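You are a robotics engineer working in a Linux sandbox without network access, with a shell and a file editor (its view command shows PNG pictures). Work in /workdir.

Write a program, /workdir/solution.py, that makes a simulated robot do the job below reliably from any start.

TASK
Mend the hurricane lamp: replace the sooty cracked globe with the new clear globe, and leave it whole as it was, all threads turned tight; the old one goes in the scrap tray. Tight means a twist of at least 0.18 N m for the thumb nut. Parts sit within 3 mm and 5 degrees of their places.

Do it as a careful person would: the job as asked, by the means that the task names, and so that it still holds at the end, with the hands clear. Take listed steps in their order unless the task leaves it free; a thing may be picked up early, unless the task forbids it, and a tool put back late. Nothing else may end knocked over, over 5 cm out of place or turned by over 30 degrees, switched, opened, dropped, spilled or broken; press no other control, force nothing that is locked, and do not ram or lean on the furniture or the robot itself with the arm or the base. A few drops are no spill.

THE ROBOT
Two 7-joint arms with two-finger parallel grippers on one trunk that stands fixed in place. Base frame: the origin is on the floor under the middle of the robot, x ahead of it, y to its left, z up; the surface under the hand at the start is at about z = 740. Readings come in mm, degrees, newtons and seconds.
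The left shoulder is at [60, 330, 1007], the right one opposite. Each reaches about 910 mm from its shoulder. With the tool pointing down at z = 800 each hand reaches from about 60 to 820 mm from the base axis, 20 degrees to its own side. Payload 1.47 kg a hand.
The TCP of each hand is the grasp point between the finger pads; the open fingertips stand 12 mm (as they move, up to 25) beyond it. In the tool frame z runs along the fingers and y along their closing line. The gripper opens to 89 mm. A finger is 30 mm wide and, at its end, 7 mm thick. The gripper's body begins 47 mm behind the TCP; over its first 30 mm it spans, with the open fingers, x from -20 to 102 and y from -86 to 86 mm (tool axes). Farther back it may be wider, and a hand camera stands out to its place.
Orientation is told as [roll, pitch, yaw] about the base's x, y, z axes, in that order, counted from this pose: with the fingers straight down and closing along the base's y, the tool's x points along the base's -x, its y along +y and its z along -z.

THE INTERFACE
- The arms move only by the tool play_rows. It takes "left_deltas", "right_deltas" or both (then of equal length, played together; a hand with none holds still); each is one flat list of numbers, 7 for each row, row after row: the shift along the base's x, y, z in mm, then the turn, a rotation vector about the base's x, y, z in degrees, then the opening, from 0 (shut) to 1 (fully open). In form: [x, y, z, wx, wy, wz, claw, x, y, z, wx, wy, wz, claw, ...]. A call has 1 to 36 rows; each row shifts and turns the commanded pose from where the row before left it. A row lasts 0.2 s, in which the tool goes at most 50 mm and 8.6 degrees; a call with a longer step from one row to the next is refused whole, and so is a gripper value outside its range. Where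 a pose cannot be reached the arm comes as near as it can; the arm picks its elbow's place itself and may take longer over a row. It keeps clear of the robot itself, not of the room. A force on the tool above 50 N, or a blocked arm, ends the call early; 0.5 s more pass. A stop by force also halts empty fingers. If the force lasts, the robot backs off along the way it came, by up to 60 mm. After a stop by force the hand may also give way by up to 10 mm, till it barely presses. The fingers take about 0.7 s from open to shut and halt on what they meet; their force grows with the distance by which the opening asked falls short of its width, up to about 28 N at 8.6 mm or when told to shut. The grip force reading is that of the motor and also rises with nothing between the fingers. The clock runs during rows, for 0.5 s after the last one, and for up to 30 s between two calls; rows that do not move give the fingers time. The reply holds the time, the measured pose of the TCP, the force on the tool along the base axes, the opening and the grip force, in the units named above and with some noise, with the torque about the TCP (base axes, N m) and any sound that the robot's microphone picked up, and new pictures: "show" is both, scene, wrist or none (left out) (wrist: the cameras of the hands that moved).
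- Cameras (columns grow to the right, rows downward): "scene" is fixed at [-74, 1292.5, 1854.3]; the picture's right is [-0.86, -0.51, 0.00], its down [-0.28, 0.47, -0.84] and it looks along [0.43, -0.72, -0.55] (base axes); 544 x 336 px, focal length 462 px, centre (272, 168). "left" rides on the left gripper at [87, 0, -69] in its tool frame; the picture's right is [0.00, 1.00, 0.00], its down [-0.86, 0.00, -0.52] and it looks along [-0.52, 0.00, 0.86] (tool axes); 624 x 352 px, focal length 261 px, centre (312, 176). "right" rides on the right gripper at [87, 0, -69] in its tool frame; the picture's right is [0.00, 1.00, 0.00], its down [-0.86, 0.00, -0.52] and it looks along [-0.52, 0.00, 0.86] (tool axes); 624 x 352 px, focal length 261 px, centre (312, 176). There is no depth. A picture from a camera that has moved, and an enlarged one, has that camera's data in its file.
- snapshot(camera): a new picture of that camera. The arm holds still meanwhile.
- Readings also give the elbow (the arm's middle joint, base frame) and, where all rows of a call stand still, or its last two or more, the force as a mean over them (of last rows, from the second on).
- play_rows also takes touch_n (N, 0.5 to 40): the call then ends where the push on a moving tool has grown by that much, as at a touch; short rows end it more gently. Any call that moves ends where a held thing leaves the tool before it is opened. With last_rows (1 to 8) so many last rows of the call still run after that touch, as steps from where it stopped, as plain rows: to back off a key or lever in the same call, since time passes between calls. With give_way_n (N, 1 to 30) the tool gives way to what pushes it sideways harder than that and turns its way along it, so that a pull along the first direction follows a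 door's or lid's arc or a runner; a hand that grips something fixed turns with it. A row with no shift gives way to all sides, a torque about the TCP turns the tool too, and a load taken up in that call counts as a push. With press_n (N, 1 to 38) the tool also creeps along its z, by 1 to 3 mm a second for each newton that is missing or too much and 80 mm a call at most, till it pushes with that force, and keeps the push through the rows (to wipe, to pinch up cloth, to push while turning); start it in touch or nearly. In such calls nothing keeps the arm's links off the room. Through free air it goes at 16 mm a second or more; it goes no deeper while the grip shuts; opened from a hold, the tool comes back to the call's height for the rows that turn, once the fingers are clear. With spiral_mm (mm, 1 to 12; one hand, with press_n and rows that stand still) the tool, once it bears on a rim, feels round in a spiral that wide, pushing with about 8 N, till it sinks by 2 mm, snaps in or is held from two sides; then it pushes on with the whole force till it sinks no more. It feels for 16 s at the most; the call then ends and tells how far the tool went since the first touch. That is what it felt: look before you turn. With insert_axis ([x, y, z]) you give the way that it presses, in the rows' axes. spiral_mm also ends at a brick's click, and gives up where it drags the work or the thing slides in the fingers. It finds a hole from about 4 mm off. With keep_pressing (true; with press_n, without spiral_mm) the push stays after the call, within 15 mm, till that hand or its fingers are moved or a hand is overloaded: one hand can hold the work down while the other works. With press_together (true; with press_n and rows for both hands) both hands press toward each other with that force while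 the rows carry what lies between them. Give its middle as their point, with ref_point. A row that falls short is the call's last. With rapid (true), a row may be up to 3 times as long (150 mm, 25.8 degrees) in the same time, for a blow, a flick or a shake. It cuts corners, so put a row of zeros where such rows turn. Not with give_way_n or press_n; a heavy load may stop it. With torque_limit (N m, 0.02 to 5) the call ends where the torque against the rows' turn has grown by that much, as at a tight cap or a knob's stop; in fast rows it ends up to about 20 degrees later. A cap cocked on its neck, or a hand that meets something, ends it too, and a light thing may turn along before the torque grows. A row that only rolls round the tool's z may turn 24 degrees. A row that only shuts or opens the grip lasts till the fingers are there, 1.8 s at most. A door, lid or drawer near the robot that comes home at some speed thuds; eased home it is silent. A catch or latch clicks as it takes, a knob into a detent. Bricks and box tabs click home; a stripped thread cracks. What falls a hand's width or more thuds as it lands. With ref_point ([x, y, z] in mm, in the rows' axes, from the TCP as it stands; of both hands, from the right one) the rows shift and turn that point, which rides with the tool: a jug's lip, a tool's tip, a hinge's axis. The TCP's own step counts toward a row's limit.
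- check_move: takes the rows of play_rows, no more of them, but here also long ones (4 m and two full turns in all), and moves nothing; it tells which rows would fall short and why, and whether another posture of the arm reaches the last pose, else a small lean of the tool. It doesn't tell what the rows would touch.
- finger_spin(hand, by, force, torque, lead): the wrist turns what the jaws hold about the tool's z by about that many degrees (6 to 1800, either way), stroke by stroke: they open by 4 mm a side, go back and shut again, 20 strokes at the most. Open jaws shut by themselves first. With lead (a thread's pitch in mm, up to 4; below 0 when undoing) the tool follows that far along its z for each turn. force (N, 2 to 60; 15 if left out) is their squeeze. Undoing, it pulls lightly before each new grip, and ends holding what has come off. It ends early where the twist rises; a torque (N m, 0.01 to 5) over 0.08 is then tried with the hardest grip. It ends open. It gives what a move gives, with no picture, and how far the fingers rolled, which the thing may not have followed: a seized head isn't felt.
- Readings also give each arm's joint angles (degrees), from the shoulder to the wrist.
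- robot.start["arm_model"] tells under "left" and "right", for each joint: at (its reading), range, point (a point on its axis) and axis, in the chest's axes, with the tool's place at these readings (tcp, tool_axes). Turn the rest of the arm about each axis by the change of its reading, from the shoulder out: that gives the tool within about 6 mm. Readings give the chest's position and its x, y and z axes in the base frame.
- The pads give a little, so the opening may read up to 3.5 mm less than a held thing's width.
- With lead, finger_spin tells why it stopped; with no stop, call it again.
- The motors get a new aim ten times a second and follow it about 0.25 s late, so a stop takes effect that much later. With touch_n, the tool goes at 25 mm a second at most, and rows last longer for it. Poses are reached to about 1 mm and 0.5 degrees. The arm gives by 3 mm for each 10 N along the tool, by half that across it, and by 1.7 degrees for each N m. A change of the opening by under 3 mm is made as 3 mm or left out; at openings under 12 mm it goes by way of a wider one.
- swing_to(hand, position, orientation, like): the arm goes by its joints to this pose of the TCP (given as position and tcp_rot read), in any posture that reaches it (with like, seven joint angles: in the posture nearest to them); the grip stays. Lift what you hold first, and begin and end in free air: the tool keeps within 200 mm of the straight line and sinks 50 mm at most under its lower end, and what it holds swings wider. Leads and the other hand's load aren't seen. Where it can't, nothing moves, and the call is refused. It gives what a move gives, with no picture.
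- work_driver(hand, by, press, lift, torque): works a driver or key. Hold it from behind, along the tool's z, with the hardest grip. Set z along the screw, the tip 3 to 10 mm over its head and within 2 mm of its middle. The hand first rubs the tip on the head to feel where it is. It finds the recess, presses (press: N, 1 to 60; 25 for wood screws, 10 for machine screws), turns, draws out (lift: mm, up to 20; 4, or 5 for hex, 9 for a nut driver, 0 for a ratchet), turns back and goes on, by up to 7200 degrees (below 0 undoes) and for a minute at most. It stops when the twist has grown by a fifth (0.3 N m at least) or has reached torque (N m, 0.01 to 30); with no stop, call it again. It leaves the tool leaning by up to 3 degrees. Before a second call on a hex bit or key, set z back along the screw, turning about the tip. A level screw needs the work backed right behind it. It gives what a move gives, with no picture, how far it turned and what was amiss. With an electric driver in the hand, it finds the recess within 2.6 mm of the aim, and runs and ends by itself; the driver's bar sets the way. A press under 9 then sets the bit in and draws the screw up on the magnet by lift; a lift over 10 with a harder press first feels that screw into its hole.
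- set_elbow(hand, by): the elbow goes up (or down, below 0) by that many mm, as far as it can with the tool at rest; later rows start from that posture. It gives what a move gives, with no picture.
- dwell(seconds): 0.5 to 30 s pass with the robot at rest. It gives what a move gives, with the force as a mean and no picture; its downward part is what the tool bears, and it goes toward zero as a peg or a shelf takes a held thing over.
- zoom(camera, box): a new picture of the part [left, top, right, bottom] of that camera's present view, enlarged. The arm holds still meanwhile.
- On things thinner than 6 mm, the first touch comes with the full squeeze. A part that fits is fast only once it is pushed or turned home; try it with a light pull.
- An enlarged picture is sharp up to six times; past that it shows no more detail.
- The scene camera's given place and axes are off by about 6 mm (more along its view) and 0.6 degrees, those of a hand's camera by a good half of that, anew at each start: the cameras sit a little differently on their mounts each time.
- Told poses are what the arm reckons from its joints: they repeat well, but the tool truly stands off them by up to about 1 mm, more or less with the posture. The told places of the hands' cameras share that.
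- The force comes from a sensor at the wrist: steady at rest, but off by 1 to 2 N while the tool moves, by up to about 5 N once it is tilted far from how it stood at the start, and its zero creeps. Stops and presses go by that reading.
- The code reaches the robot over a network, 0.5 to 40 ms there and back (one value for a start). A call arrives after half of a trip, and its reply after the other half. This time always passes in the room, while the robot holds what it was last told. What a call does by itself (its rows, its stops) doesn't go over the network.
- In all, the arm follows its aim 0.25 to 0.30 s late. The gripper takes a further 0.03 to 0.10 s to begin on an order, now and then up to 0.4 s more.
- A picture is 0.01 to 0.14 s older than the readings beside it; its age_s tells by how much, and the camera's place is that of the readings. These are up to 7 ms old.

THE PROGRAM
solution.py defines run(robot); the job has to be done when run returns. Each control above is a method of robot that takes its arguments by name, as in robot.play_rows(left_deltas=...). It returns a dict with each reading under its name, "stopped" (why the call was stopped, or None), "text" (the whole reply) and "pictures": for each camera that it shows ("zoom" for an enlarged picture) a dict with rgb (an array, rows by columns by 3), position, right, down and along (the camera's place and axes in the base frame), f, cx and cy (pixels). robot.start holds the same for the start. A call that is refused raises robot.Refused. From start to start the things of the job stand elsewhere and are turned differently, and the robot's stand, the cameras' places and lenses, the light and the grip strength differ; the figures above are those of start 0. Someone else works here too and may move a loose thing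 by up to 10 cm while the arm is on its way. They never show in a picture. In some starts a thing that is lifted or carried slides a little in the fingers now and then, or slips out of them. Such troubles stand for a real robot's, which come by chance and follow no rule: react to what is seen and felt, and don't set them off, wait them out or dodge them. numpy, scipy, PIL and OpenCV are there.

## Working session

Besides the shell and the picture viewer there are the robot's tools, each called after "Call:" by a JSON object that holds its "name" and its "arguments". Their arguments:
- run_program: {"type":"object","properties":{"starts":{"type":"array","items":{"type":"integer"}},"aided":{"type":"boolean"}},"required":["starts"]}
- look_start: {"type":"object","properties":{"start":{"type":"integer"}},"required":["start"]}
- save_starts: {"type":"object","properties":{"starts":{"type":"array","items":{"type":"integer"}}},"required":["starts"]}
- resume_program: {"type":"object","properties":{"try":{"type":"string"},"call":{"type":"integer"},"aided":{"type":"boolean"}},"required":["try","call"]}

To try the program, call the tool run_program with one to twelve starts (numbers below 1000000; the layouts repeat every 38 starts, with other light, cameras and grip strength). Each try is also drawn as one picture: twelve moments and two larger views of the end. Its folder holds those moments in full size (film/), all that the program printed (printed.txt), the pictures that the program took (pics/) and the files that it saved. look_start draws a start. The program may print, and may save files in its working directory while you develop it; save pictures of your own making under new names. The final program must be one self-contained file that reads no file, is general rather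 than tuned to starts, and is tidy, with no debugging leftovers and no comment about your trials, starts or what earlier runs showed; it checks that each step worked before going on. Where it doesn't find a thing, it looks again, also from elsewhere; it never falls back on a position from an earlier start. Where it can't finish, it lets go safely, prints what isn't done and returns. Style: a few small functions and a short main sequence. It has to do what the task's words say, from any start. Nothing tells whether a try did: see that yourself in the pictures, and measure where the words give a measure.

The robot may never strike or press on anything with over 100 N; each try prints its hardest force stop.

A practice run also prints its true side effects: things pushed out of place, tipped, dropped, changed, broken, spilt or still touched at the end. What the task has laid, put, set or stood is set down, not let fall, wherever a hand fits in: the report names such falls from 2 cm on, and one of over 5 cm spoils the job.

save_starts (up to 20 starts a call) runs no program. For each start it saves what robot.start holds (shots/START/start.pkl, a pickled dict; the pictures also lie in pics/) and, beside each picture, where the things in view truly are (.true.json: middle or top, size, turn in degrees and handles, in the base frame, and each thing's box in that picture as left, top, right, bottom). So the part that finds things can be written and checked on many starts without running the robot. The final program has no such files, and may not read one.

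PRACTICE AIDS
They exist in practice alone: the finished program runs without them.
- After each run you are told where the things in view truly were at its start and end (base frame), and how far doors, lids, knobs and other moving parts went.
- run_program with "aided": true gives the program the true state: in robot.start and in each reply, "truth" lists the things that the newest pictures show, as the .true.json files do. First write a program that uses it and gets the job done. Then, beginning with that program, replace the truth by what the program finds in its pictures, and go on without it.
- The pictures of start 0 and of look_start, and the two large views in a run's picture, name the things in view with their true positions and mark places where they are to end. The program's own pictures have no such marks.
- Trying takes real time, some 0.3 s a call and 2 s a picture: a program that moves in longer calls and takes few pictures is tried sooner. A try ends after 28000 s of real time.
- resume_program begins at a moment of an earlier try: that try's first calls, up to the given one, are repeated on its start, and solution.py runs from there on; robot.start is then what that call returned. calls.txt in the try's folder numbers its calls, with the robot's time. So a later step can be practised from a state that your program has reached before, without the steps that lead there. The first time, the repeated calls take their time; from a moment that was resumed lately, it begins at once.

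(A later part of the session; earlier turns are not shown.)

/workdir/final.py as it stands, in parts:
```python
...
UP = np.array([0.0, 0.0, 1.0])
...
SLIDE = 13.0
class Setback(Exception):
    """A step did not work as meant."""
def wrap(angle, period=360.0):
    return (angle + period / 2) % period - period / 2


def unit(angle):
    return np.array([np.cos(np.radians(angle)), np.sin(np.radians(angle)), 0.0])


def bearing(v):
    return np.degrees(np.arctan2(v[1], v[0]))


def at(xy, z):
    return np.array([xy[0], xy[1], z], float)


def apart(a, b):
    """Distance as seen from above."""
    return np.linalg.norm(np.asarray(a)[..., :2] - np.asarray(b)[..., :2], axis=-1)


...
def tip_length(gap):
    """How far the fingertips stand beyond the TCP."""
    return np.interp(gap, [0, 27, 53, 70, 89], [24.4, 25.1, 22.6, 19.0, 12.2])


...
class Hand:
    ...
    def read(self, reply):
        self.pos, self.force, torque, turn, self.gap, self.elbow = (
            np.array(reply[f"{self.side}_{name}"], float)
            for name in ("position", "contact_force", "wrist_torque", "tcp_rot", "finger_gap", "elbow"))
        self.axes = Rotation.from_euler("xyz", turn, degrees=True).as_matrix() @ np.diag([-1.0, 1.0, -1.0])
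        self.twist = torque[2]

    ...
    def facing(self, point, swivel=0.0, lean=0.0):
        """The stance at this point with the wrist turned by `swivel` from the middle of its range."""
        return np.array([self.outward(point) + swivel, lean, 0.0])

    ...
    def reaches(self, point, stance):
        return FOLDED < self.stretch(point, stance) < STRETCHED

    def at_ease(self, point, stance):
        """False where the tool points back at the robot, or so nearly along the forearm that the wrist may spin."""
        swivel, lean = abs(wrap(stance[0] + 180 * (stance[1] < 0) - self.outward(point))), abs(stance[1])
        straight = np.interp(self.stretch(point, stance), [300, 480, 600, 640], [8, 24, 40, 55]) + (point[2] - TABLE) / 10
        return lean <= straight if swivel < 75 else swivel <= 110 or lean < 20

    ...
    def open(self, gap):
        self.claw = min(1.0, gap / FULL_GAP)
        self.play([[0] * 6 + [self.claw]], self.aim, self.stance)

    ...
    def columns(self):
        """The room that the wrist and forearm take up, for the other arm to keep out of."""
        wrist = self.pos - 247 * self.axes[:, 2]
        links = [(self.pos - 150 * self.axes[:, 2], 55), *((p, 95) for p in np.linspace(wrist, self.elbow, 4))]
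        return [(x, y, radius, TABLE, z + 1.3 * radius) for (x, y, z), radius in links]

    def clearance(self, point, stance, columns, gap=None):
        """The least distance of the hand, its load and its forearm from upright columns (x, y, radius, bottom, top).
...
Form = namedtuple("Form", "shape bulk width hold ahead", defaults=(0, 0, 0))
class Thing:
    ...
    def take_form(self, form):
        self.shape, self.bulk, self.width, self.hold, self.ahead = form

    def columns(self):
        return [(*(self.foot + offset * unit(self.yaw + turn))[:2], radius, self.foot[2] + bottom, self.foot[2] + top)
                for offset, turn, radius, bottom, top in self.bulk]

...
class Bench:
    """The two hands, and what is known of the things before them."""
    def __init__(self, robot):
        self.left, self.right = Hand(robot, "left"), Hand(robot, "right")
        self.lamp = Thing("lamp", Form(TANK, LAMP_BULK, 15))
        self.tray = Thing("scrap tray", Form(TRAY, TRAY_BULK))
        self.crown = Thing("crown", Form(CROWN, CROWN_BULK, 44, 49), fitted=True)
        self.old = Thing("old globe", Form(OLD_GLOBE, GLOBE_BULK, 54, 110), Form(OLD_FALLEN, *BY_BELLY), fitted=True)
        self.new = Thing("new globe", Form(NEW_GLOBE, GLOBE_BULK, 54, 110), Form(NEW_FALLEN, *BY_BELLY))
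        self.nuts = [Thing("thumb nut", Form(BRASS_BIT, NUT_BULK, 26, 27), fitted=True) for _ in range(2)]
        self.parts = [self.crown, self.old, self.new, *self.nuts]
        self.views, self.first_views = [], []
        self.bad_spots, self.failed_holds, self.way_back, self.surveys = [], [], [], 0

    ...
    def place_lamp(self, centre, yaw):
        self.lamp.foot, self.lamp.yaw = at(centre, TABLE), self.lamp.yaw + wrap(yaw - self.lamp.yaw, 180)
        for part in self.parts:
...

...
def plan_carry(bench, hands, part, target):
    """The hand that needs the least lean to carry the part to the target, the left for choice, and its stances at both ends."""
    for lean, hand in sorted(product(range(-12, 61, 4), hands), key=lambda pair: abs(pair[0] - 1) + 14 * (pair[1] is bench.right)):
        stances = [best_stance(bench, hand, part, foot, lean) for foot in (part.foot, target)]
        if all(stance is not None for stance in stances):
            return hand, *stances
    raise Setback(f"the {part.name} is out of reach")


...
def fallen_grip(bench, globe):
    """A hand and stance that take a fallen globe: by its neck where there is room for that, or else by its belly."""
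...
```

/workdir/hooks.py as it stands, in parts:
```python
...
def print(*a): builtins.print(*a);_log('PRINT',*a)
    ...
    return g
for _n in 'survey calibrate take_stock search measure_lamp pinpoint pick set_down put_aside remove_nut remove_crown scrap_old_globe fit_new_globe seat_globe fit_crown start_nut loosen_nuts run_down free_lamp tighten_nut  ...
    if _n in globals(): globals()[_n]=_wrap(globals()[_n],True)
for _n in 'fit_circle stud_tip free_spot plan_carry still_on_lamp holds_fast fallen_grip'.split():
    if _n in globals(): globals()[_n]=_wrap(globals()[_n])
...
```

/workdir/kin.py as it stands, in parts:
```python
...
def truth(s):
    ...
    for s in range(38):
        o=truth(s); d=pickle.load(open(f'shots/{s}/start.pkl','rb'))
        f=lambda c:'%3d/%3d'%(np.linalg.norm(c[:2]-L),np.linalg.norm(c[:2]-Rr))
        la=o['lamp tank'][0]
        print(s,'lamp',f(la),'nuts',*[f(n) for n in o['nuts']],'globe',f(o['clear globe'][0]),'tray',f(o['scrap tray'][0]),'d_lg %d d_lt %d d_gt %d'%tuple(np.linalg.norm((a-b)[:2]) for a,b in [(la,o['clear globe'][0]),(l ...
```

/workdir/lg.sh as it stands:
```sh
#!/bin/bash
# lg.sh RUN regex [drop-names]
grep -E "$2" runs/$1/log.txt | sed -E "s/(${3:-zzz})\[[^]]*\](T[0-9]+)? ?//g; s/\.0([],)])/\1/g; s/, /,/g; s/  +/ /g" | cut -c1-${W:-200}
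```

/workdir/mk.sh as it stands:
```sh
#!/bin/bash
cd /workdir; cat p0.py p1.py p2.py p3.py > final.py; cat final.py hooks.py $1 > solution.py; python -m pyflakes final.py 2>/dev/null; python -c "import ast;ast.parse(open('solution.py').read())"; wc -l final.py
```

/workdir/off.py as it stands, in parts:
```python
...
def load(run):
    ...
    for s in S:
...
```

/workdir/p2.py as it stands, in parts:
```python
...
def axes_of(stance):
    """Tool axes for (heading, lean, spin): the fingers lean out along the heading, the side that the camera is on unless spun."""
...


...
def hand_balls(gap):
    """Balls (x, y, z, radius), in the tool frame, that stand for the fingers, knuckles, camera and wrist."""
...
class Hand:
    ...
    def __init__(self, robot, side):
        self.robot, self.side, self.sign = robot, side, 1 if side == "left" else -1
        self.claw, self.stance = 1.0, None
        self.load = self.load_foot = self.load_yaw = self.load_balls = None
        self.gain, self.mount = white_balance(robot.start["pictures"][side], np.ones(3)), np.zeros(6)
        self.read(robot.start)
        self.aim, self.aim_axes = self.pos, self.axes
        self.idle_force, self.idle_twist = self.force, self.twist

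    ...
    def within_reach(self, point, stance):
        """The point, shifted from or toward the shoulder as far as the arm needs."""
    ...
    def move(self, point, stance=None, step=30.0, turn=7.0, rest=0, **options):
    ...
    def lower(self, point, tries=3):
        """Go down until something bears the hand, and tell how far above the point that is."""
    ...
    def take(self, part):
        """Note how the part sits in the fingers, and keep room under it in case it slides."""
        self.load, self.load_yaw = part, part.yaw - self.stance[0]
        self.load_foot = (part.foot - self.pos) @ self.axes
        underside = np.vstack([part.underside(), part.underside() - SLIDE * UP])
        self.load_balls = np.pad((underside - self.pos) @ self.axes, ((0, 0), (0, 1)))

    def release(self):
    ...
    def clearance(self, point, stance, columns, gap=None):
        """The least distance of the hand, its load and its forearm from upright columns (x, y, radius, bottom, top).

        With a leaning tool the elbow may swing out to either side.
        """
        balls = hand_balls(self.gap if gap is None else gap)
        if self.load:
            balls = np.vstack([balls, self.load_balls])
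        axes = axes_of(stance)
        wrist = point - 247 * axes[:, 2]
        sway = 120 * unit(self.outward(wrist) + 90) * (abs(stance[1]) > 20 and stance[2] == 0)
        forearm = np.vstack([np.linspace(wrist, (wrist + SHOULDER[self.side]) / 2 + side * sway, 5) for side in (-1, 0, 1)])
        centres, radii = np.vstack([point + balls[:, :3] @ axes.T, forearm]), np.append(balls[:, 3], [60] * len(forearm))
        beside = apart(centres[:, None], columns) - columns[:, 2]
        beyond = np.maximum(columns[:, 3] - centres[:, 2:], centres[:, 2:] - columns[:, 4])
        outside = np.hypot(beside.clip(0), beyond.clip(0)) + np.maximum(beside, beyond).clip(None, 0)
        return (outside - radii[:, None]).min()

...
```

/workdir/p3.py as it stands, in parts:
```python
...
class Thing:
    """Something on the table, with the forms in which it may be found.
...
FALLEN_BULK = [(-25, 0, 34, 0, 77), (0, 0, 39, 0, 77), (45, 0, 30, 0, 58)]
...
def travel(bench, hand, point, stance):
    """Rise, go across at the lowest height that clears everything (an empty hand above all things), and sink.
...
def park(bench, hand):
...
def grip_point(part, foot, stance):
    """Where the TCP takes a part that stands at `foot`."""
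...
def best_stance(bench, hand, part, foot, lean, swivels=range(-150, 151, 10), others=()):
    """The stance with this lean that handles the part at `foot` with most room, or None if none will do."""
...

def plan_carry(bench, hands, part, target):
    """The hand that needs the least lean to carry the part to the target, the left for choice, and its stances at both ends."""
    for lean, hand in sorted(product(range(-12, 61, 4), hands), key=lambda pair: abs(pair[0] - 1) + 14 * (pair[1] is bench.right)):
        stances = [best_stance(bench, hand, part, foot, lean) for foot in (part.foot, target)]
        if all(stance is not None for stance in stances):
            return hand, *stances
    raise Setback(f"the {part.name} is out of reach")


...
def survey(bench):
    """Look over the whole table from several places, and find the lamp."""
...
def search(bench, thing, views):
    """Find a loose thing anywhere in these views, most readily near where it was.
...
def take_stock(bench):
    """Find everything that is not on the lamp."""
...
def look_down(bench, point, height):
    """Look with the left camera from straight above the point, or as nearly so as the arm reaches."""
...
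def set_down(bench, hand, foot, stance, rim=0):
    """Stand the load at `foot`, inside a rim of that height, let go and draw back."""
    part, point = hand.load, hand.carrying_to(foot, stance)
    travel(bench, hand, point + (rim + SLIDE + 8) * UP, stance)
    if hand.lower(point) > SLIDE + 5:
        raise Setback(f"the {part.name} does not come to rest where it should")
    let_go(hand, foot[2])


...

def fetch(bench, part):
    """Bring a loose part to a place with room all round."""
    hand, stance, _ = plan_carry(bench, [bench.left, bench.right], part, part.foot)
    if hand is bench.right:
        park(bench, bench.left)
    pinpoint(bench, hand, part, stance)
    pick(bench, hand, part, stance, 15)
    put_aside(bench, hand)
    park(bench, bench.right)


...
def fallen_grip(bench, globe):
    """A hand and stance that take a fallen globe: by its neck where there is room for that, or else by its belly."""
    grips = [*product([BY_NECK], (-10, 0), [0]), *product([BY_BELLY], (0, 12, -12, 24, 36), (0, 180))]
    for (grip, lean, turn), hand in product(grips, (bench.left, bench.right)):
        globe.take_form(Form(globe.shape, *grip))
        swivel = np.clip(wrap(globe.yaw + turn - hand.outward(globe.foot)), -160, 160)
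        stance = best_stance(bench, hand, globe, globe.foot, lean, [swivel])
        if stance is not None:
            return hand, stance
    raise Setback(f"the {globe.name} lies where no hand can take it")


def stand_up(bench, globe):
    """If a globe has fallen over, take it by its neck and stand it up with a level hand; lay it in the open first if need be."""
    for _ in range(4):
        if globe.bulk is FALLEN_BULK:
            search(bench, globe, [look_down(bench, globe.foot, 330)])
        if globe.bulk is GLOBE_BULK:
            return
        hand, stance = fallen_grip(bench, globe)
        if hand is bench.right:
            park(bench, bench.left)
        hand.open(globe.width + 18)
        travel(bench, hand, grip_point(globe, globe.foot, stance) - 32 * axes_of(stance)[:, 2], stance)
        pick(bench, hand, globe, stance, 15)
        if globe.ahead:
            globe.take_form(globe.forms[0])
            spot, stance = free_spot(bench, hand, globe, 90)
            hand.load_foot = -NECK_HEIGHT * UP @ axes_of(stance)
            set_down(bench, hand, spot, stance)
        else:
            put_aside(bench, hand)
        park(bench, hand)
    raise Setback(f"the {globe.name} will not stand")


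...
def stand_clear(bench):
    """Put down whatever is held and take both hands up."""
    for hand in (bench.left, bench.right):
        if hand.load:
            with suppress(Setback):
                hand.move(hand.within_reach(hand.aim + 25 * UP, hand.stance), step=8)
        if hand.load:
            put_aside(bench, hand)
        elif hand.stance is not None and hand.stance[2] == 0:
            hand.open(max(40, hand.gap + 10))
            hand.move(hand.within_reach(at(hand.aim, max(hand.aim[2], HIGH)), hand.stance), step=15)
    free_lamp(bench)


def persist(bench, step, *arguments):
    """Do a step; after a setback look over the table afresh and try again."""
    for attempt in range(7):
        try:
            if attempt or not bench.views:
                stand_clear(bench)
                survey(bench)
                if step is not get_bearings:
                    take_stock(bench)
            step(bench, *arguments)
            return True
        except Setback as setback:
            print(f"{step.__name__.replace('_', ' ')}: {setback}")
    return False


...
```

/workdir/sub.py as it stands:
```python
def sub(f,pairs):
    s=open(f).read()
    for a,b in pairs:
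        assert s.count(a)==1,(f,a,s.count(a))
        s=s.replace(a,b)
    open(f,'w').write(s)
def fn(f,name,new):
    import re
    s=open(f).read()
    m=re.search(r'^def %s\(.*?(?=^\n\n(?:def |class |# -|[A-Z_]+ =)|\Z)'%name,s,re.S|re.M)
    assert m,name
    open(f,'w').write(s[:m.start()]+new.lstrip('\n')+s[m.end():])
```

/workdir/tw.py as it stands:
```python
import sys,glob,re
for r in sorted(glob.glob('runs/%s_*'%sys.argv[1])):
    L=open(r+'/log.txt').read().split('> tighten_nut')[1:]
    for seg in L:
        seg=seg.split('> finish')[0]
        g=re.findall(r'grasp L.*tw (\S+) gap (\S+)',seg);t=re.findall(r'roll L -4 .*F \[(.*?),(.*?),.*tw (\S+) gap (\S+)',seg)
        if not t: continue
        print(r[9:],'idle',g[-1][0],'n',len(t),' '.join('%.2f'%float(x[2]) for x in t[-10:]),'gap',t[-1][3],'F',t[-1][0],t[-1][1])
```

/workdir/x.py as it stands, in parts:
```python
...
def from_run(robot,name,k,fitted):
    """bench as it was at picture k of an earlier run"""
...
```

```bash
cd /workdir && python - <<'E'
from sub import *
sub('p2.py',[('''        self.load = self.load_foot = self.load_yaw = self.load_balls = None
''','''        self.load = self.load_foot = self.load_yaw = self.load_balls = self.sag = None
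'''),
('''        self.load_foot = (part.foot - self.pos) @ self.axes
        underside = np.vstack([part.underside(), part.underside() - SLIDE * UP])
        self.load_balls = np.pad((underside - self.pos) @ self.axes, ((0, 0), (0, 1)))
''','''        self.load_foot = (part.foot - self.pos) @ self.axes
        self.load_balls, self.sag = np.pad((part.underside() - self.pos) @ self.axes, ((0, 0), (0, 1))), SLIDE
'''),
('''        """Note how the part sits in the fingers, and keep room under it in case it slides."""''','''        """Note how the part sits in the fingers; `sag` is how much lower it may have come to hang since."""'''),
('''            balls = np.vstack([balls, self.load_balls])
        axes = axes_of(stance)
''','''            balls = np.vstack([balls, self.load_balls, self.load_balls - [*self.sag * axes[2], 0]])
'''),
('''        balls = hand_balls(self.gap if gap is None else gap)
''','''        balls, axes = hand_balls(self.gap if gap is None else gap), axes_of(stance)
''')])
sub('p3.py',[('''(rim + SLIDE + 8) * UP, stance)
    if hand.lower(point) > SLIDE + 5:''','''(rim + hand.sag + 8) * UP, stance)
    if hand.lower(point) > hand.sag + 5:'''),
('''        if hand.load:
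            with suppress(Setback):
                hand.move(hand.within_reach(hand.aim + 25''','''        if hand.load:
            hand.sag = min(hand.sag + SLIDE, 4 * SLIDE)
            with suppress(Setback):
                hand.move(hand.within_reach(hand.aim + 25'''),
('for attempt in range(7):','for attempt in range(9):')])
E
./mk.sh; for r in 049_start131 049_start127 049_start134; do echo == $r; W=170 ./lg.sh $r 'PIC|PRINT|! ' 'tray|clear' | grep -A1 -B2 PRINT | head -12; done; python tw.py 049
```

```text
1395 final.py
== 049_start131
 236.6 PIC 20 call 146 zoom 
 314.6 ! play call 197 left the thumb nut slipped out of the fingers to [579.94,310.09,978.5] [7.8,0,0] pos [663.1,156.8,978.1] F [-0.1,-0.3,0] gap 0.0 J [26,33,-14,71,8,
 314.6 PRINT remove nut: the thumb nut slipped out of the fingers
 329.1 PIC 21 call 208 snapshot tank[705,209,831,-129] crown[705,209,934,-129] nut[539,209,747,-75] nut[347,341,752,151]T90 sooty[705,209,851,-129]
--
 389.9 PIC 27 call 239 snapshot tank[705,209,831,-129] crown[638,27,776,-113] nut[539,209,747,-75] nut[347,341,752,151]T90 sooty[705,209,851,-129]
 397.7 ! play call 244 left the old globe slipped out of the fingers to [704.79,209.44,982] [9.43,0,0] pos [704.7,209.5,982.3] F [0.7,0.2,0] gap 3.9 J [5,41,10,57,-6,83,2
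 397.7 PRINT scrap old globe: the old globe slipped out of the fingers
 412.3 PIC 28 call 255 snapshot tank[704,209,831,-129] crown[638,27,776,-113] nut[539,209,747,-75] nut[347,341,752,151]T90 sooty[704,210,851,-133]
--
1048.8 PIC 72 call 651 snapshot tank[704,205,831,-133] crown[704,205,934,-133] nut[751,255,918,81] nut[658,156,918,77] sooty[417,-110,799,167]
1048.8 PIC 73 call 652 zoom 
== 049_start127
 449.5 PIC 32 call 276 zoom 
 461.0 PIC 33 call 280 snapshot tank[576,137,831,-84] crown[590,293,776,-78] nut[420,70,747,-112] nut[421,192,747,-83] sooty[679,-47,799,-65] 
 461.0 PRINT fit crown: the crown is not where it was
 474.9 PIC 34 call 291 snapshot tank[576,137,831,-84] crown[590,293,776,-78] nut[420,70,747,-112] nut[421,192,747,-83] sooty[679,-47,799,-65]
--
 939.8 PIC 61 call 589 snapshot tank[578,130,831,-88] crown[578,130,934,-88] nut[575,198,918,22] nut[580,62,918,19] sooty[679,-47,799,-65] 
 939.8 PIC 62 call 590 zoom 
 945.9 PRINT The lamp is mended.
== 049_start134
 51.9 PIC 11 call 30 snapshot tank[627,142,831,-49] crown[627,142,934,-49] nut[582,193,918,-49] nut[671,91,918,-49] sooty[627,142,851,-49] 
 51.9 PIC 12 call 31 zoom 
 71.5 PRINT remove nut: there is no free way
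 86.7 PIC 13 call 50 snapshot tank[627,142,831,-49] crown[627,142,934,-49] nut[582,194,918,-49] nut[671,91,918,-49] sooty[627,142,851,-49]
--
 541.4 PIC 40 call 325 zoom 
 551.5 PIC 41 call 329 snapshot tank[627,141,831,-48] crown[710,323,776,-88] nut[500,270,747,12] nut[460,151,747,-54] sooty[695,-119,799,-65]
 551.5 PRINT fit crown: the crown is not where it was
 567.6 PIC 42 call 340 snapshot tank[627,141,831,-48] crown[710,323,776,-88] nut[500,270,747,12] nut[460,151,747,-54] sooty[695,-119,799,-65]
--
1016.1 PIC 69 call 614 snapshot tank[630,140,831,-48] crown[630,141,934,-48] nut[584,191,918,101] nut[675,90,918,83] sooty[695,-119,799,-65] 
1016.1 PIC 70 call 615 zoom 
start125 idle 0 n 11 0.12 0.08 0.09 -0.02 0.12 0.17 0.24 0.31 0.28 0.32 gap 23.6 F 0.9  -0.8
start125 idle -0.01 n 13 0.08 0.03 0.02 -0.05 0.11 0.22 0.26 0.30 0.38 0.48 gap 23.9 F -4.3  0.4
start126 idle -0.01 n 11 0.01 0.05 -0.01 -0.05 0.09 0.19 0.17 0.16 0.24 0.25 gap 24.1 F 0.0  -0.9
start126 idle -0.04 n 10 0.05 0.05 0.12 0.09 0.15 0.20 0.28 0.29 0.34 0.37 gap 24.1 F 0.7  2.2
start127 idle 0.01 n 12 0.03 0.02 -0.04 0.12 0.15 0.20 0.18 0.27 0.33 0.37 gap 23.9 F -0.3  -1.7
start127 idle -0.02 n 16 -0.01 -0.06 0.12 0.11 0.18 0.25 0.22 0.40 0.32 0.33 gap 24.8 F 0.0  1.4
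start128 idle 0.01 n 16 0.15 0.14 0.09 0.04 -0.04 0.22 0.36 0.39 0.51 0.44 gap 24.1 F 2.5  -2.3
start128 idle 0.01 n 12 0.17 0.09 0.03 0.06 -0.06 0.23 0.22 0.21 0.33 0.31 gap 24.1 F 1.2  2.6
start129 idle -0.02 n 9 0.04 0.04 0.03 0.12 0.14 0.21 0.19 0.32 0.39 gap 23.9 F 1.5  -4.2
start129 idle -0.06 n 10 0.01 0.06 0.10 0.13 0.14 0.20 0.16 0.35 0.38 0.29 gap 24.3 F 0.2  2.3
start130 idle -0.05 n 6 0.10 0.19 0.19 0.23 0.24 0.33 gap 23.9 F 0.4  -2.9
start130 idle -0.01 n 13 0.06 0.02 -0.05 0.16 0.18 0.24 0.25 0.33 0.37 0.48 gap 23.9 F 0.8  0.7
start131 idle 0.01 n 13 0.11 0.09 0.04 -0.05 0.10 0.24 0.23 0.33 0.37 0.42 gap 24.2 F 2.2  -1.8
start131 idle -0.03 n 12 0.07 0.05 0.00 0.11 0.14 0.21 0.22 0.24 0.23 0.38 gap 24.2 F 0.7  -0.4
start132 idle -0.05 n 12 0.03 -0.06 0.06 0.11 0.17 0.20 0.22 0.21 0.27 0.33 gap 23.9 F -2.4  -1.8
start132 idle 0.01 n 13 0.08 0.02 0.01 -0.06 0.13 0.24 0.29 0.35 0.43 0.32 gap 23.9 F 0.4  0.3
start133 idle 0 n 12 0.13 0.10 0.06 0.01 0.04 0.19 0.29 0.18 0.30 0.30 gap 24.0 F 0.7  -0.8
start133 idle 0.02 n 11 0.06 0.03 -0.04 0.12 0.14 0.20 0.20 0.20 0.30 0.33 gap 24.0 F 0.9  -1.7
start134 idle -0.03 n 9 0.04 0.07 0.11 0.16 0.22 0.16 0.26 0.34 0.36 gap 24.1 F -1.5  -2.0
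start134 idle 0.01 n 8 0.09 0.12 0.14 0.20 0.24 0.26 0.33 0.26 gap 24.8 F -0.7  0.9
start136 idle 0.03 n 12 0.10 0.03 -0.03 0.02 0.15 0.23 0.16 0.36 0.37 0.35 gap 24.0 F 2.3  0.6
start136 idle 0 n 12 0.09 0.05 0.00 -0.05 0.11 0.21 0.23 0.29 0.34 0.40 gap 23.5 F -0.5  -0.9
```

```bash
cd /workdir && cat > t9.py <<'E'
import sys,pickle
from kin import truth
exec(open('final.py').read().replace('range(-12, 61, 4), hands','range(-32, 61, 8), hands').replace('for foot in (part.foot, target)]','for foot in (part.foot,)]*2'))
rng=np.random.default_rng(0);from collections import Counter
C=Counter();bad=[]
def ok(b,g):
    try: h,st,_=plan_carry(b,[b.left,b.right],g,g.foot);return '%s%d'%(h.side[0],st[1])
    except Setback: return None
for s in range(0,38):
    class R: start=pickle.load(open(f'shots/{s}/start.pkl','rb'))
    t=truth(s);L,ly=t['lamp tank'];b=Bench(R);b.place_lamp(L,ly)
    b.new.foot=at(t['clear globe'][0],740);b.tray.foot=at(t['scrap tray'][0],740);b.tray.yaw=t['scrap tray'][1]
    if sys.argv[1]=='nut':
      g=b.nuts[0];g.fitted=False
      for r in (78,95,110):
        a=rng.uniform(0,360);g.foot=at(L,740)+unit(a)*r;g.take_form(g.forms[0])
        c=b.columns(g);d=min((apart(c,k)-c[:,2]-k[2])[c[:,3]<750].min() for k in g.columns())
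        if d<0: continue
        if ok(b,g): C[r,'grip']+=1;continue
        g.take_form(Form(g.shape,g.bulk,-18,14+24.4,7));g.yaw=a;o=ok(b,g);C[r,'drag' if o else 'none']+=1
        bad.append((r,round(wrap(a-ly,180)),round(wrap(a)),o))
    else:
      for p in b.parts: p.fitted=False;p.foot=at((300,600),740)
      b.new.foot=at(t['clear globe'][0],740);g=b.old;n=0
      while n<6:
        g.take_form(g.forms[1]);g.foot=at(L,740)+unit(rng.uniform(0,360))*rng.uniform(80,230);g.yaw=rng.uniform(0,360)
        c=b.columns(g);d=min((apart(c,k)-c[:,2]-k[2]).min() for k in g.columns())
        if d<-4 or d>2 or g.foot[0]<320 or g.foot[0]>max(L[0]+110,b.tray.foot[0]+60): continue
        n+=1
        try: fallen_grip(b,g);C['grip']+=1
        except Setback:
            g.take_form(Form(g.shape,g.bulk,-18,77+24.4));o=ok(b,g);C['drag' if o else 'none']+=1;bad.append((round(apart(g.foot,L)),o))
print(sorted(C.items()));print(sorted(bad,key=str))
E
(OMP_NUM_THREADS=1 timeout 550 python t9.py nut > a.txt &) ; OMP_NUM_THREADS=1 timeout 550 python t9.py globe; sleep 45; cat a.txt
```

```text
[('drag', 47), ('grip', 181)]
[(100, 'l0'), (100, 'l0'), (100, 'l0'), (100, 'l0'), (100, 'l0'), (101, 'l-8'), (101, 'l0'), (101, 'l0'), (101, 'l0'), (101, 'l0'), (101, 'l8'), (102, 'l0'), (102, 'l0'), (102, 'l16'), (102, 'l8'), (103, 'l0'), (103, 'l0'), (103, 'l16'), (104, 'l0'), (104, 'l0'), (104, 'l0'), (104, 'l0'), (104, 'l0'), (106, 'l0'), (107, 'l0'), (108, 'l24'), (109, 'l0'), (109, 'l8'), (110, 'l-16'), (111, 'l0'), (112, 'l0'), (112, 'l8'), (114, 'l-8'), (114, 'l16'), (115, 'l0'), (116, 'l0'), (118, 'l0'), (121, 'l0'), (130, 'l0'), (150, 'l0'), (157, 'l0'), (160, 'l0'), (164, 'l0'), (176, 'l0'), (176, 'l0'), (99, 'l0'), (99, 'l0')]
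```

```bash
sleep 60; cat /workdir/a.txt
```

```text
[((78, 'drag'), 27), ((78, 'none'), 11), ((95, 'drag'), 19), ((95, 'grip'), 17), ((95, 'none'), 2), ((110, 'drag'), 7), ((110, 'grip'), 27), ((110, 'none'), 4)]
[(110, -24, 49, 'l-8'), (110, -27, 21, None), (110, -33, 10, None), (110, -36, 19, 'l0'), (110, -79, 5, 'l8'), (110, 13, -97, None), (110, 28, -25, 'l16'), (110, 36, -26, None), (110, 39, -24, 'l8'), (110, 79, 6, 'l16'), (110, 9, -31, 'l-32'), (78, -11, -40, None), (78, -12, -64, None), (78, -15, 72, None), (78, -27, -71, None), (78, -30, 15, None), (78, -31, -138, 'r-16'), (78, -41, 45, 'l-8'), (78, -41, 54, 'l-8'), (78, -5, -112, None), (78, -63, -151, 'l16'), (78, -68, 179, 'l-8'), (78, -69, -131, 'r-8'), (78, -71, -142, 'l-8'), (78, -74, -23, 'l-16'), (78, -80, 38, 'l-8'), (78, -82, 63, 'l-8'), (78, -84, -18, 'l-16'), (78, -87, 30, 'l-8'), (78, -9, -7, None), (78, 14, -100, None), (78, 15, 146, None), (78, 29, 121, None), (78, 37, 129, 'l-16'), (78, 38, 86, 'l-8'), (78, 40, -146, None), (78, 46, 6, 'l-16'), (78, 47, -49, 'r-8'), (78, 52, -73, 'r-8'), (78, 58, 175, 'l-8'), (78, 59, -51, 'l-8'), (78, 63, 153, 'l-8'), (78, 65, 108, 'l-8'), (78, 67, -166, 'l-8'), (78, 70, -26, 'l-8'), (78, 74, 159, 'l-8'), (78, 75, 149, 'l-8'), (78, 83, 10, 'l-24'), (78, 90, -24, 'l-16'), (95, -14, -49, 'l-24'), (95, -21, 97, 'l-16'), (95, -25, -119, 'l-16'), (95, -25, 41, 'l-16'), (95, -26, -97, 'l-16'), (95, -27, -67, 'l-16'), (95, -28, -101, 'r-24'), (95, 10, -96, None), (95, 16, -28, 'r-24'), (95, 16, 108, 'l-24'), (95, 23, -40, 'r-32'), (95, 28, 83, 'l-8'), (95, 3, -60, None), (95, 32, 159, 'l8'), (95, 65, -113, 'l0'), (95, 72, -21, 'l16'), (95, 75, -10, 'l16'), (95, 79, -16, 'l16'), (95, 84, -12, 'l16'), (95, 88, -44, 'l8'), (95, 89, -7, 'l8')]
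```

```bash
cd /workdir && python - <<'E'
from sub import *
sub('p3.py',[('''def plan_carry(bench, hands, part, target):''','''def plan_carry(bench, hands, part, target, leans=range(-12, 61, 4)):'''),
('product(range(-12, 61, 4), hands)','product(leans, hands)'),
('''def fetch(bench, part):
    """Bring a loose part to a place with room all round."""
    hand, stance, _ = plan_carry(bench, [bench.left, bench.right], part, part.foot)
''','''def drag_clear(bench, part):
    """Draw a nut or a fallen globe that no hand can take out into the open, under the shut fingertips."""
    columns, top = bench.columns(part), max(column[4] for column in part.bulk)
    ways = [unit(part.yaw + turn) for turn in range(0, 360, 20 if part in bench.nuts else 180)]
    way = max(ways, key=lambda w: sum((apart(columns, part.foot + span * w) - columns[:, 2]).min() for span in (20, 45, 70)))
    part.take_form(Form(part.shape, part.bulk, -18, top + tip_length(0), 6 * (part in bench.nuts)))
    part.yaw = bearing(way)
    hand, stance, _ = plan_carry(bench, [bench.left, bench.right], part, part.foot + 70 * way, range(-32, 33, 8))
    park(bench, bench.left if hand is bench.right else bench.right)
    hand.open(0)
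    point = grip_point(part, part.foot, stance)
    travel(bench, hand, point + 22 * UP, stance)
    if not hand.move(point - 5 * UP, step=1.2, touch_n=3):
        hand.move(hand.within_reach(hand.aim + 70 * way, stance), step=4, press_n=4)
        part.foot = part.foot + 70 * way
    hand.move(hand.aim + 22 * UP, step=4)
    park(bench, bench.right)
    search(bench, part, [look_down(bench, part.foot, 330)])


def fetch(bench, part):
    """Bring a loose part to a place with room all round."""
    try:
        hand, stance, _ = plan_carry(bench, [bench.left, bench.right], part, part.foot)
    except Setback:
        if part not in bench.nuts:
            raise
        return drag_clear(bench, part)
'''),
('''    raise Setback(f"the {globe.name} lies where no hand can take it")
''','''    return None, None
'''),
('''or else by its belly."""''','''or else by its belly, if at all."""'''),
('''        hand, stance = fallen_grip(bench, globe)
''','''        hand, stance = fallen_grip(bench, globe)
        if hand is None:
            drag_clear(bench, globe)
            continue
'''),
('''    for _ in range(4):
        if globe.bulk is FALLEN_BULK:''','''    for _ in range(6):
        if globe.bulk is FALLEN_BULK:''')])
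sub('hooks.py',[('tap_home stand_up','tap_home stand_up drag_clear')])
E
grep -n "PRINT\|PIC" runs/047_start118/log.txt | sed -E 's/(nut|clear|crown|tray)\[[^]]*\](T[0-9]+)? ?//g' | head -12; head -3 runs/047_start118/calls.txt | cut -c1-150; grep -n dwell runs/047_start118/calls.txt | cut -c1-100
```

```text
6: 379.8   PIC 0 call 6 snapshot tank[584,118,831,-108] sooty[585,118,851,-104] 
12: 404.4   PIC 1 call 19 snapshot tank[584,118,831,-108] sooty[646,194,777,-6]T101
13: 405.8   PIC 2 call 21 snapshot tank[584,118,831,-108] sooty[646,194,777,-6]T101
14: 408.6   PIC 3 call 23 snapshot tank[584,118,831,-108] sooty[646,194,777,-6]T101
15: 410.1   PIC 4 call 25 snapshot tank[584,118,831,-108] sooty[646,194,777,-6]T101
31: 443.2    PIC 5 call 29 snapshot tank[584,118,831,-108] sooty[646,194,777,-6]T101
34: 443.2  PRINT scrap old globe: the old globe lies where no hand can take it
38: 463.6   PIC 6 call 40 snapshot tank[584,118,831,-108] sooty[646,194,777,-6]T101
39: 465.0   PIC 7 call 42 snapshot tank[584,118,831,-108] sooty[646,194,777,-6]T101
40: 467.8   PIC 8 call 44 snapshot tank[584,118,831,-108] sooty[646,194,777,-6]T101
41: 469.2   PIC 9 call 46 snapshot tank[584,118,831,-108] sooty[646,194,777,-6]T101
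55: 503.0    PIC 10 call 50 snapshot tank[584,118,831,-108] sooty[646,194,777,-6]T101
1 3.6 s swing_to
2 7.2 s swing_to
3 7.9 s play_rows
229:229 371.2 s dwell
243:243 393.9 s dwell
```

```bash
cd /workdir && cat > e2.py <<'E'

@experiment
def run(robot):
    b=from_run(robot,'040_start118',23,['old']);b.old.lost=True;b.old.fitted=False
    survey(b);take_stock(b)
    print(persist(b,scrap_old_globe))
E
cat exp.py e2.py > x.py; ./mk.sh x.py
```

```text
1423 final.py
```

Call:
{"name": "resume_program", "arguments": {"try": "047_start118", "call": 243, "aided": true}}

```text
start 118: the program ran to its end; ended at 1593 s after 398 calls; force stops 0; side effects: none; picture: runs/050_start118/film.png
truly, at the start (base frame, mm): lamp tank middle [585.0, 116.0, 831.0], turned -110.0 degrees; clear globe middle [536.0, -64.0, 795.0], turned 174.0 degrees; lamp crown middle [585.0, 116.0, 934.0], turned -110.0 degrees; thumb nut middle [609.0, 180.0, 918.0], turned -110.0 degrees; thumb nut middle [562.0, 52.0, 918.0], turned -110.0 degrees; sooty cracked globe middle [585.0, 116.0, 851.0], turned -110.0 degrees; scrap tray top [681.0, -167.0, 744.0], turned -9.0 degrees
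truly, at the end (base frame, mm): lamp tank middle [588.0, 134.0, 831.0], turned -101.0 degrees; clear globe middle [536.0, -64.0, 795.0], turned 174.0 degrees; lamp crown middle [520.0, 289.0, 776.0], turned -93.0 degrees; thumb nut middle [440.0, 190.0, 747.0], turned -55.0 degrees; thumb nut middle [441.0, 50.0, 747.0], turned -154.0 degrees; sooty cracked globe middle [675.0, -168.0, 799.0], turned -46.0 degrees
scrap old globe: the old globe will not stand
scrap old globe: the old globe will not stand
scrap old globe: the old globe will not stand
True
```

```bash
cd /workdir && W=150 ./lg.sh 050_start118 'PIC|drag|fallen|!|STOP|PRINT|free_spot|plan_carry' 'crown|tray|nut|clear' | awk '{k=$6$7$8} $2!="PIC" || (k!=p && $5!="zoom") {print} $2=="PIC" {p=k}' | grep -v 'fallen_grip.*None' | grep -v '> drag' | sed 's/call [0-9]* snapshot//' | head -60
```

```text
 405.6 PIC 0  tank[584,118,831,-108] sooty[646,194,777,-6]T101
 444.0 plan_carry (L,R) old globe [617.53,265.95,740] range(-32,33,8) -> (L,[-12.32,-16,0],[-6.55,-16,0])
 478.1 PIC 5  tank[584,118,831,-108] sooty[646,195,777,-15]T102
 490.8 plan_carry (L,R) old globe [617.53,267.95,740] range(-32,33,8) -> (L,[-2.13,-16,0],[-6.35,-16,0])
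 525.2 PIC 7  tank[584,118,831,-108] sooty[646,194,776,-13]T101
 536.3 plan_carry (L,R) old globe [617.53,265.95,740] range(-32,33,8) -> (L,[-12.32,-16,0],[-6.55,-16,0])
 572.0 PIC 9  tank[584,118,831,-108] sooty[647,193,776,-13]T101
 583.9 plan_carry (L,R) old globe [617.53,265.95,740] range(-32,33,8) -> (L,[-12.32,-16,0],[-6.55,-16,0])
 619.0 PIC 11  tank[584,118,831,-108] sooty[648,191,776,-11]T101
 630.2 plan_carry (L,R) old globe [619.53,261.95,740] range(-32,33,8) -> (L,[17.35,-16,0],[-6.93,-16,0])
 664.9 PIC 13  tank[584,118,831,-108] sooty[647,191,776,-15]T101
 676.7 plan_carry (L,R) old globe [617.53,263.95,740] range(-32,33,8) -> (L,[-12.51,-16,0],[-6.76,-16,0])
 712.3 PIC 15  tank[584,118,831,-108] sooty[648,190,776,-14]T101
 712.3 PRINT scrap old globe: the old globe will not stand
 768.6 plan_carry (L,R) old globe [619.53,261.95,740] range(-32,33,8) -> (L,[-12.65,-16,0],[-6.93,-16,0])
 805.5 PIC 21  tank[584,118,831,-108] sooty[649,189,776,-13]T101
 816.9 plan_carry (L,R) old globe [619.53,261.95,740] range(-32,33,8) -> (L,[-12.65,-16,0],[-6.93,-16,0])
 851.1 PIC 23  tank[584,118,831,-108] sooty[649,188,776,-13]T101
 862.3 plan_carry (L,R) old globe [619.53,259.95,740] range(-32,33,8) -> (L,[17.16,-16,0],[-7.14,-16,0])
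 898.9 PIC 25  tank[584,118,831,-108] sooty[651,185,777,-14]T102
 910.1 plan_carry (L,R) old globe [621.53,257.95,740] range(-32,33,8) -> (L,[-2.98,-8,0],[-7.31,-8,0])
 944.1 PIC 27  tank[584,118,831,-108] sooty[651,186,778,18]T91
 955.4 plan_carry (L,R) old globe [621.53,257.95,740] range(-32,33,8) -> (L,[-2.98,-8,0],[-7.31,-8,0])
 985.2 PIC 29  tank[584,118,831,-108] sooty[651,186,777,19]T91
 985.2 plan_carry (L,R) old globe [621.53,257.95,740] range(-32,33,8) -> (L,[-2.98,-8,0],[-7.31,-8,0])
1024.3 PRINT scrap old globe: the old globe will not stand
1085.7 plan_carry (L,R) old globe [621.53,257.95,740] range(-32,33,8) -> (L,[-12.98,-8,0],[-7.31,-8,0])
1121.6 PIC 37  tank[584,118,831,-108] sooty[654,178,776,-11]T101
1133.0 plan_carry (L,R) old globe [625.53,249.95,740] range(-32,33,8) -> (L,[-123.63,8,0],[-48.06,8,0])
1168.8 PIC 39  tank[584,118,831,-107] sooty[654,178,776,-11]T101
1180.7 plan_carry (L,R) old globe [625.53,249.95,740] range(-32,33,8) -> (L,[-123.63,8,0],[-48.06,8,0])
1229.8 plan_carry (L,R) old globe [625.53,249.95,740] range(-32,33,8) -> (L,[-123.63,8,0],[-48.06,8,0])
1267.3 PIC 43  tank[584,119,831,-106] sooty[654,180,776,-7]T100
1279.0 plan_carry (L,R) old globe [625.53,251.95,740] range(-32,33,8) -> (L,[-113.44,8,0],[-47.86,8,0])
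1315.2 PIC 45  tank[586,125,831,-104] sooty[655,187,777,21]T91
1326.6 plan_carry (L,R) old globe [625.53,259.95,740] range(-32,33,8) -> (L,[-112.71,8,0],[-7.06,8,0])
1361.7 PIC 47  tank[588,127,831,-101] sooty[658,188,778,21]T91
1361.7 PRINT scrap old globe: the old globe will not stand
1422.1 plan_carry (L,R) old globe [627.53,259.95,740] range(-32,33,8) -> (L,[-122.67,8,0],[-47.04,8,0])
1461.4 PIC 53  tank[588,134,831,-101] sooty[687,193,777,9]T102
1472.7 fallen_grip old globe -> (L,[-72,-10,0])
1501.2 free_spot L old globe 90 -> ([360,130,740],[-113.69,90,0])
1544.4 plan_carry (L,R) old globe [686,-164,744] -> (R,[56.9,0,0],[14.85,0,0])
1556.0 PIC 55  tank[588,134,831,-101] sooty[358,127,795,-4]
1571.8 PIC 56  tank[588,134,831,-101] sooty[650,-40,931,-46]T1 
1587.3 PIC 57  tank[588,134,831,-101] sooty[675,-168,799,-46] 
1593.2 PRINT True
```

```bash
cd /workdir && python - <<'E'
from sub import *
sub('p3.py',[('''def plan_carry(bench, hands, part, target, leans=range(-12, 61, 4)):''','''def plan_carry(bench, hands, part, target):'''),
('product(leans, hands)','product(range(-12, 61, 4), hands)'),
('return drag_clear(bench, part)','return push_clear(bench, part)'),('            drag_clear(bench, globe)','            push_clear(bench, globe)')])
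fn('p3.py','drag_clear','''
def plan_push(bench, part):
    """The hand, starting point, stance and stroke with which shut fingertips push a part toward more room."""
    columns, top = bench.columns(part), max(column[4] for column in part.bulk)
    tips = Thing("fingertips", Form(None, [], -18, top / 3 + tip_length(0)))

    def room(way):
        return [(apart(columns, part.foot + span * way) - columns[:, 2]).min() for span in (0, 20, 40, 60)]

    ways = [unit(part.yaw + turn) for turn in range(0, 360, 15 if part in bench.nuts else 180)]
    ways = sorted((way for way in ways if min(room(way)) > room(way)[0] - top / 5), key=lambda way: -sum(room(way)))
    for way, lean, hand in product(ways, (0, -10, 10, -20, 20, -30, 30, 45), (bench.left, bench.right)):
        start = part.foot + (((part.underside() - part.foot) @ way).min() - 22) * way
        stance = best_stance(bench, hand, tips, start, lean, others=[columns - [*span * way, 0, 0] for span in (40, 75)])
        if stance is not None:
            return hand, grip_point(tips, start, stance), stance, 75 * way
    raise Setback(f"the {part.name} lies where no hand can get at it")


def push_clear(bench, part):
    """Push a nut or a fallen globe that no hand can take out into the open."""
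    hand, point, stance, stroke = plan_push(bench, part)
    park(bench, bench.left if hand is bench.right else bench.right)
    hand.open(0)
    travel(bench, hand, point, stance)
    hand.move(hand.within_reach(point + stroke, stance), step=3, touch_n=8)
    part.foot = part.foot + 0.8 * at(hand.pos - point, 0)
    hand.move(hand.aim - stroke / 8 + 10 * UP, step=5)
    park(bench, bench.right)
    search(bench, part, [look_down(bench, part.foot, 330)])
''')
sub('hooks.py',[('drag_clear','push_clear'),('holds_fast fallen_grip','holds_fast plan_push fallen_grip')])
sub('t9.py',[(".replace('range(-12, 61, 4), hands','range(-32, 61, 8), hands')",".replace('range(-12, 61, 4), hands','range(-12, 61, 8), hands')"),
("g.take_form(Form(g.shape,g.bulk,-18,14+24.4,7));g.yaw=a;o=ok(b,g)","o=push(b,g)"),("g.take_form(Form(g.shape,g.bulk,-18,77+24.4));o=ok(b,g)","o=push(b,g)"),
("for s in range(0,38):","""def push(b,g):
    try: h,p,st,w=plan_push(b,g);return '%s%d'%(h.side[0],st[1]),round(apart(g.foot+.8*w,b.lamp.foot))
    except Setback: return None
for s in range(0,38,2):""")])
E
cat exp.py e2.py > x.py; ./mk.sh x.py; (OMP_NUM_THREADS=1 timeout 550 python t9.py nut > a.txt &) ; OMP_NUM_THREADS=1 timeout 550 python t9.py globe; sleep 100; cat a.txt
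```

```text
1434 final.py
[('grip', 114)]
[]
```

Call:
{"name": "resume_program", "arguments": {"try": "047_start118", "call": 243, "aided": true}}

```text
start 118: the program ran to its end; ended at 907 s after 189 calls; force stops 0; side effects: hurr globe old was dropped, not set down; picture: runs/051_start118/film.png
truly, at the start (base frame, mm): lamp tank middle [585.0, 116.0, 831.0], turned -110.0 degrees; clear globe middle [536.0, -64.0, 795.0], turned 174.0 degrees; lamp crown middle [585.0, 116.0, 934.0], turned -110.0 degrees; thumb nut middle [609.0, 180.0, 918.0], turned -110.0 degrees; thumb nut middle [562.0, 52.0, 918.0], turned -110.0 degrees; sooty cracked globe middle [585.0, 116.0, 851.0], turned -110.0 degrees; scrap tray top [681.0, -167.0, 744.0], turned -9.0 degrees
truly, at the end (base frame, mm): lamp tank middle [584.0, 118.0, 831.0], turned -108.0 degrees; clear globe middle [536.0, -64.0, 795.0], turned 174.0 degrees; lamp crown middle [520.0, 289.0, 776.0], turned -93.0 degrees; thumb nut middle [440.0, 190.0, 747.0], turned -55.0 degrees; thumb nut middle [441.0, 50.0, 747.0], turned -154.0 degrees; sooty cracked globe middle [646.0, 194.0, 777.0], turned -6.0 degrees; scrap tray top [681.0, -167.0, 744.0], turned -9.0 degrees; perch ring middle [665.0, 470.0, 746.0], turned -90.0 degrees; leaflet middle [949.0, 26.0, 873.0], turned -109.0 degrees
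scrap old globe: the old globe lies where no hand can get at it
scrap old globe: the old globe lies where no hand can get at it
scrap old globe: the old globe lies where no hand can get at it
scrap old globe: the old globe lies where no hand can get at it
scrap old globe: the old globe lies where no hand can get at it
scrap old globe: the old globe lies where no hand can get at it
scrap old globe: the old globe lies where no hand can get at it
scrap old globe: the old globe lies where no hand can get at it
scrap old globe: the old globe lies where no hand can get at it
False
```

```bash
cd /workdir && cat a.txt; W=150 ./lg.sh 051_start118 'PIC|push|fallen|!|STOP|PRINT|free_spot|plan_carry' 'crown|tray|nut|clear' | awk '{k=$6$7$8} $2!="PIC" || (k!=p && $5!="zoom") {print} $2=="PIC" {p=k}' | sed 's/call [0-9]* snapshot//' | head -40
```

```text
[((78, 'none'), 19), ((95, 'drag'), 1), ((95, 'grip'), 8), ((95, 'none'), 10), ((110, 'grip'), 17), ((110, 'none'), 2)]
[(110, -42, 1, None), (110, 8, -77, None), (78, -10, 63, None), (78, -32, -142, None), (78, -40, -146, None), (78, -50, 86, None), (78, -63, -112, None), (78, -65, 30, None), (78, -66, -23, None), (78, -69, -131, None), (78, -7, -100, None), (78, -75, -138, None), (78, -9, 108, None), (78, 51, 45, None), (78, 56, -40, None), (78, 56, -51, None), (78, 63, 129, None), (78, 76, 121, None), (78, 77, 6, None), (78, 81, -7, None), (78, 90, 175, None), (95, -2, 82, None), (95, -21, 97, None), (95, -25, -113, None), (95, 13, -97, None), (95, 21, 138, None), (95, 25, -60, None), (95, 4, -67, None), (95, 58, -49, ('l-20', 127)), (95, 67, -119, None), (95, 9, 140, None), (95, 9, 54, None)]
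 405.6 PIC 0  tank[584,118,831,-108] sooty[646,194,777,-6]T101
 443.4 fallen_grip old globe -> (None,None)
 443.4 > push_clear old globe
 443.4 ! plan_push old globe the old globe lies where no hand can get at it
 443.4 PRINT scrap old globe: the old globe lies where no hand can get at it
 500.1 fallen_grip old globe -> (None,None)
 500.1 > push_clear old globe
 500.1 ! plan_push old globe the old globe lies where no hand can get at it
 500.1 PRINT scrap old globe: the old globe lies where no hand can get at it
 560.4 fallen_grip old globe -> (None,None)
 560.4 > push_clear old globe
 560.4 ! plan_push old globe the old globe lies where no hand can get at it
 560.4 PRINT scrap old globe: the old globe lies where no hand can get at it
 620.9 fallen_grip old globe -> (None,None)
 620.9 > push_clear old globe
 620.9 ! plan_push old globe the old globe lies where no hand can get at it
 620.9 PRINT scrap old globe: the old globe lies where no hand can get at it
 678.3 fallen_grip old globe -> (None,None)
 678.3 > push_clear old globe
 678.3 ! plan_push old globe the old globe lies where no hand can get at it
 678.3 PRINT scrap old globe: the old globe lies where no hand can get at it
 738.0 fallen_grip old globe -> (None,None)
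 738.0 > push_clear old globe
 738.0 ! plan_push old globe the old globe lies where no hand can get at it
 738.0 PRINT scrap old globe: the old globe lies where no hand can get at it
 795.2 fallen_grip old globe -> (None,None)
 795.2 > push_clear old globe
 795.2 ! plan_push old globe the old globe lies where no hand can get at it
 795.2 PRINT scrap old globe: the old globe lies where no hand can get at it
 850.8 fallen_grip old globe -> (None,None)
 850.8 > push_clear old globe
 850.8 ! plan_push old globe the old globe lies where no hand can get at it
 850.8 PRINT scrap old globe: the old globe lies where no hand can get at it
 907.4 fallen_grip old globe -> (None,None)
 907.4 > push_clear old globe
 907.4 ! plan_push old globe the old globe lies where no hand can get at it
 907.4 PRINT scrap old globe: the old globe lies where no hand can get at it
 907.4 PRINT False
```

```bash
cd /workdir && ls runs | tail -3 && wc -l final.py solution.py && grep -n "def plan_push" -A 32 p3.py && cat > t.py <<'E'
import pickle
exec(open('final.py').read())
class R: start=pickle.load(open('shots/4/start.pkl','rb'))
b=Bench(R);b.place_lamp((584,118),-108)
for p,f in zip(b.parts,[(520,289),(646,202),(536,-64),(440,190),(441,50)]): p.fitted=False;p.foot=at(f,740)
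b.crown.yaw=-93;b.tray.foot=at((681,-167),740);g=b.old;g.take_form(g.forms[1]);g.yaw=294
c=b.columns(g);tips=Thing("f",Form(None,[],-18,77/3+tip_length(0)))
for turn in(0,180):
    way=unit(g.yaw+turn);print(turn,[round((apart(c,g.foot+s*way)-c[:,2]).min()) for s in(0,20,40,60)])
    start=g.foot+(((g.underside()-g.foot)@way).min()-22)*way
    for lean in(0,-10,10,-20,20,30,45):
        o=[]
        for sw in range(-150,151,30):
            st=b.left.facing(start,sw,lean);p=grip_point(tips,start,st)
            if b.left.reaches(p,st) and b.left.at_ease(p,st): o.append((sw,round(b.left.clearance(p,st,b.columns(),0)),round(min(b.left.clearance(p+s*way,st,c,0) for s in(40,75)))))
        print(' ',lean,start.round(),max(o,key=lambda e:min(e[1:])) if o else None)
E
python t.py
```

```text
049_start136
050_start118
051_start118
  1434 final.py
  1561 solution.py
  2995 total
409:def plan_push(bench, part):
410-    """The hand, starting point, stance and stroke with which shut fingertips push a part toward more room."""
411-    columns, top = bench.columns(part), max(column[4] for column in part.bulk)
412-    tips = Thing("fingertips", Form(None, [], -18, top / 3 + tip_length(0)))
413-
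414-    def room(way):
415-        return [(apart(columns, part.foot + span * way) - columns[:, 2]).min() for span in (0, 20, 40, 60)]
416-
417-    ways = [unit(part.yaw + turn) for turn in range(0, 360, 15 if part in bench.nuts else 180)]
418-    ways = sorted((way for way in ways if min(room(way)) > room(way)[0] - top / 5), key=lambda way: -sum(room(way)))
419-    for way, lean, hand in product(ways, (0, -10, 10, -20, 20, -30, 30, 45), (bench.left, bench.right)):
420-        start = part.foot + (((part.underside() - part.foot) @ way).min() - 22) * way
421-        stance = best_stance(bench, hand, tips, start, lean, others=[columns - [*span * way, 0, 0] for span in (40, 75)])
422-        if stance is not None:
423-            return hand, grip_point(tips, start, stance), stance, 75 * way
424-    raise Setback(f"the {part.name} lies where no hand can get at it")
425-
426-
427-def push_clear(bench, part):
428-    """Push a nut or a fallen globe that no hand can take out into the open."""
429-    hand, point, stance, stroke = plan_push(bench, part)
430-    park(bench, bench.left if hand is bench.right else bench.right)
431-    hand.open(0)
432-    travel(bench, hand, point, stance)
433-    hand.move(hand.within_reach(point + stroke, stance), step=3, touch_n=8)
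434-    part.foot = part.foot + 0.8 * at(hand.pos - point, 0)
435-    hand.move(hand.aim - stroke / 8 + 10 * UP, step=5)
436-    park(bench, bench.right)
437-    search(bench, part, [look_down(bench, part.foot, 330)])
438-
439-
440-def fetch(bench, part):
441-    """Bring a loose part to a place with room all round."""
0 [38, 32, 28, 27]
  0 [613. 276. 740.] (-30, 2, -7)
  -10 [613. 276. 740.] (30, 3, 8)
  10 [613. 276. 740.] (150, 1, 0)
  -20 [613. 276. 740.] (90, 0, 16)
  20 [613. 276. 740.] (-60, -2, -2)
  30 [613. 276. 740.] (-90, 1, -14)
  45 [613. 276. 740.] (-90, 4, 0)
180 [38, 43, 54, 69]
  0 [685. 113. 740.] (-60, 7, -3)
  -10 [685. 113. 740.] (30, 7, 12)
  10 [685. 113. 740.] (-90, 4, 4)
  -20 [685. 113. 740.] (90, -3, 13)
  20 [685. 113. 740.] (-90, 3, 13)
  30 [685. 113. 740.] (90, 4, 2)
  45 [685. 113. 740.] (-90, -7, -3)
```

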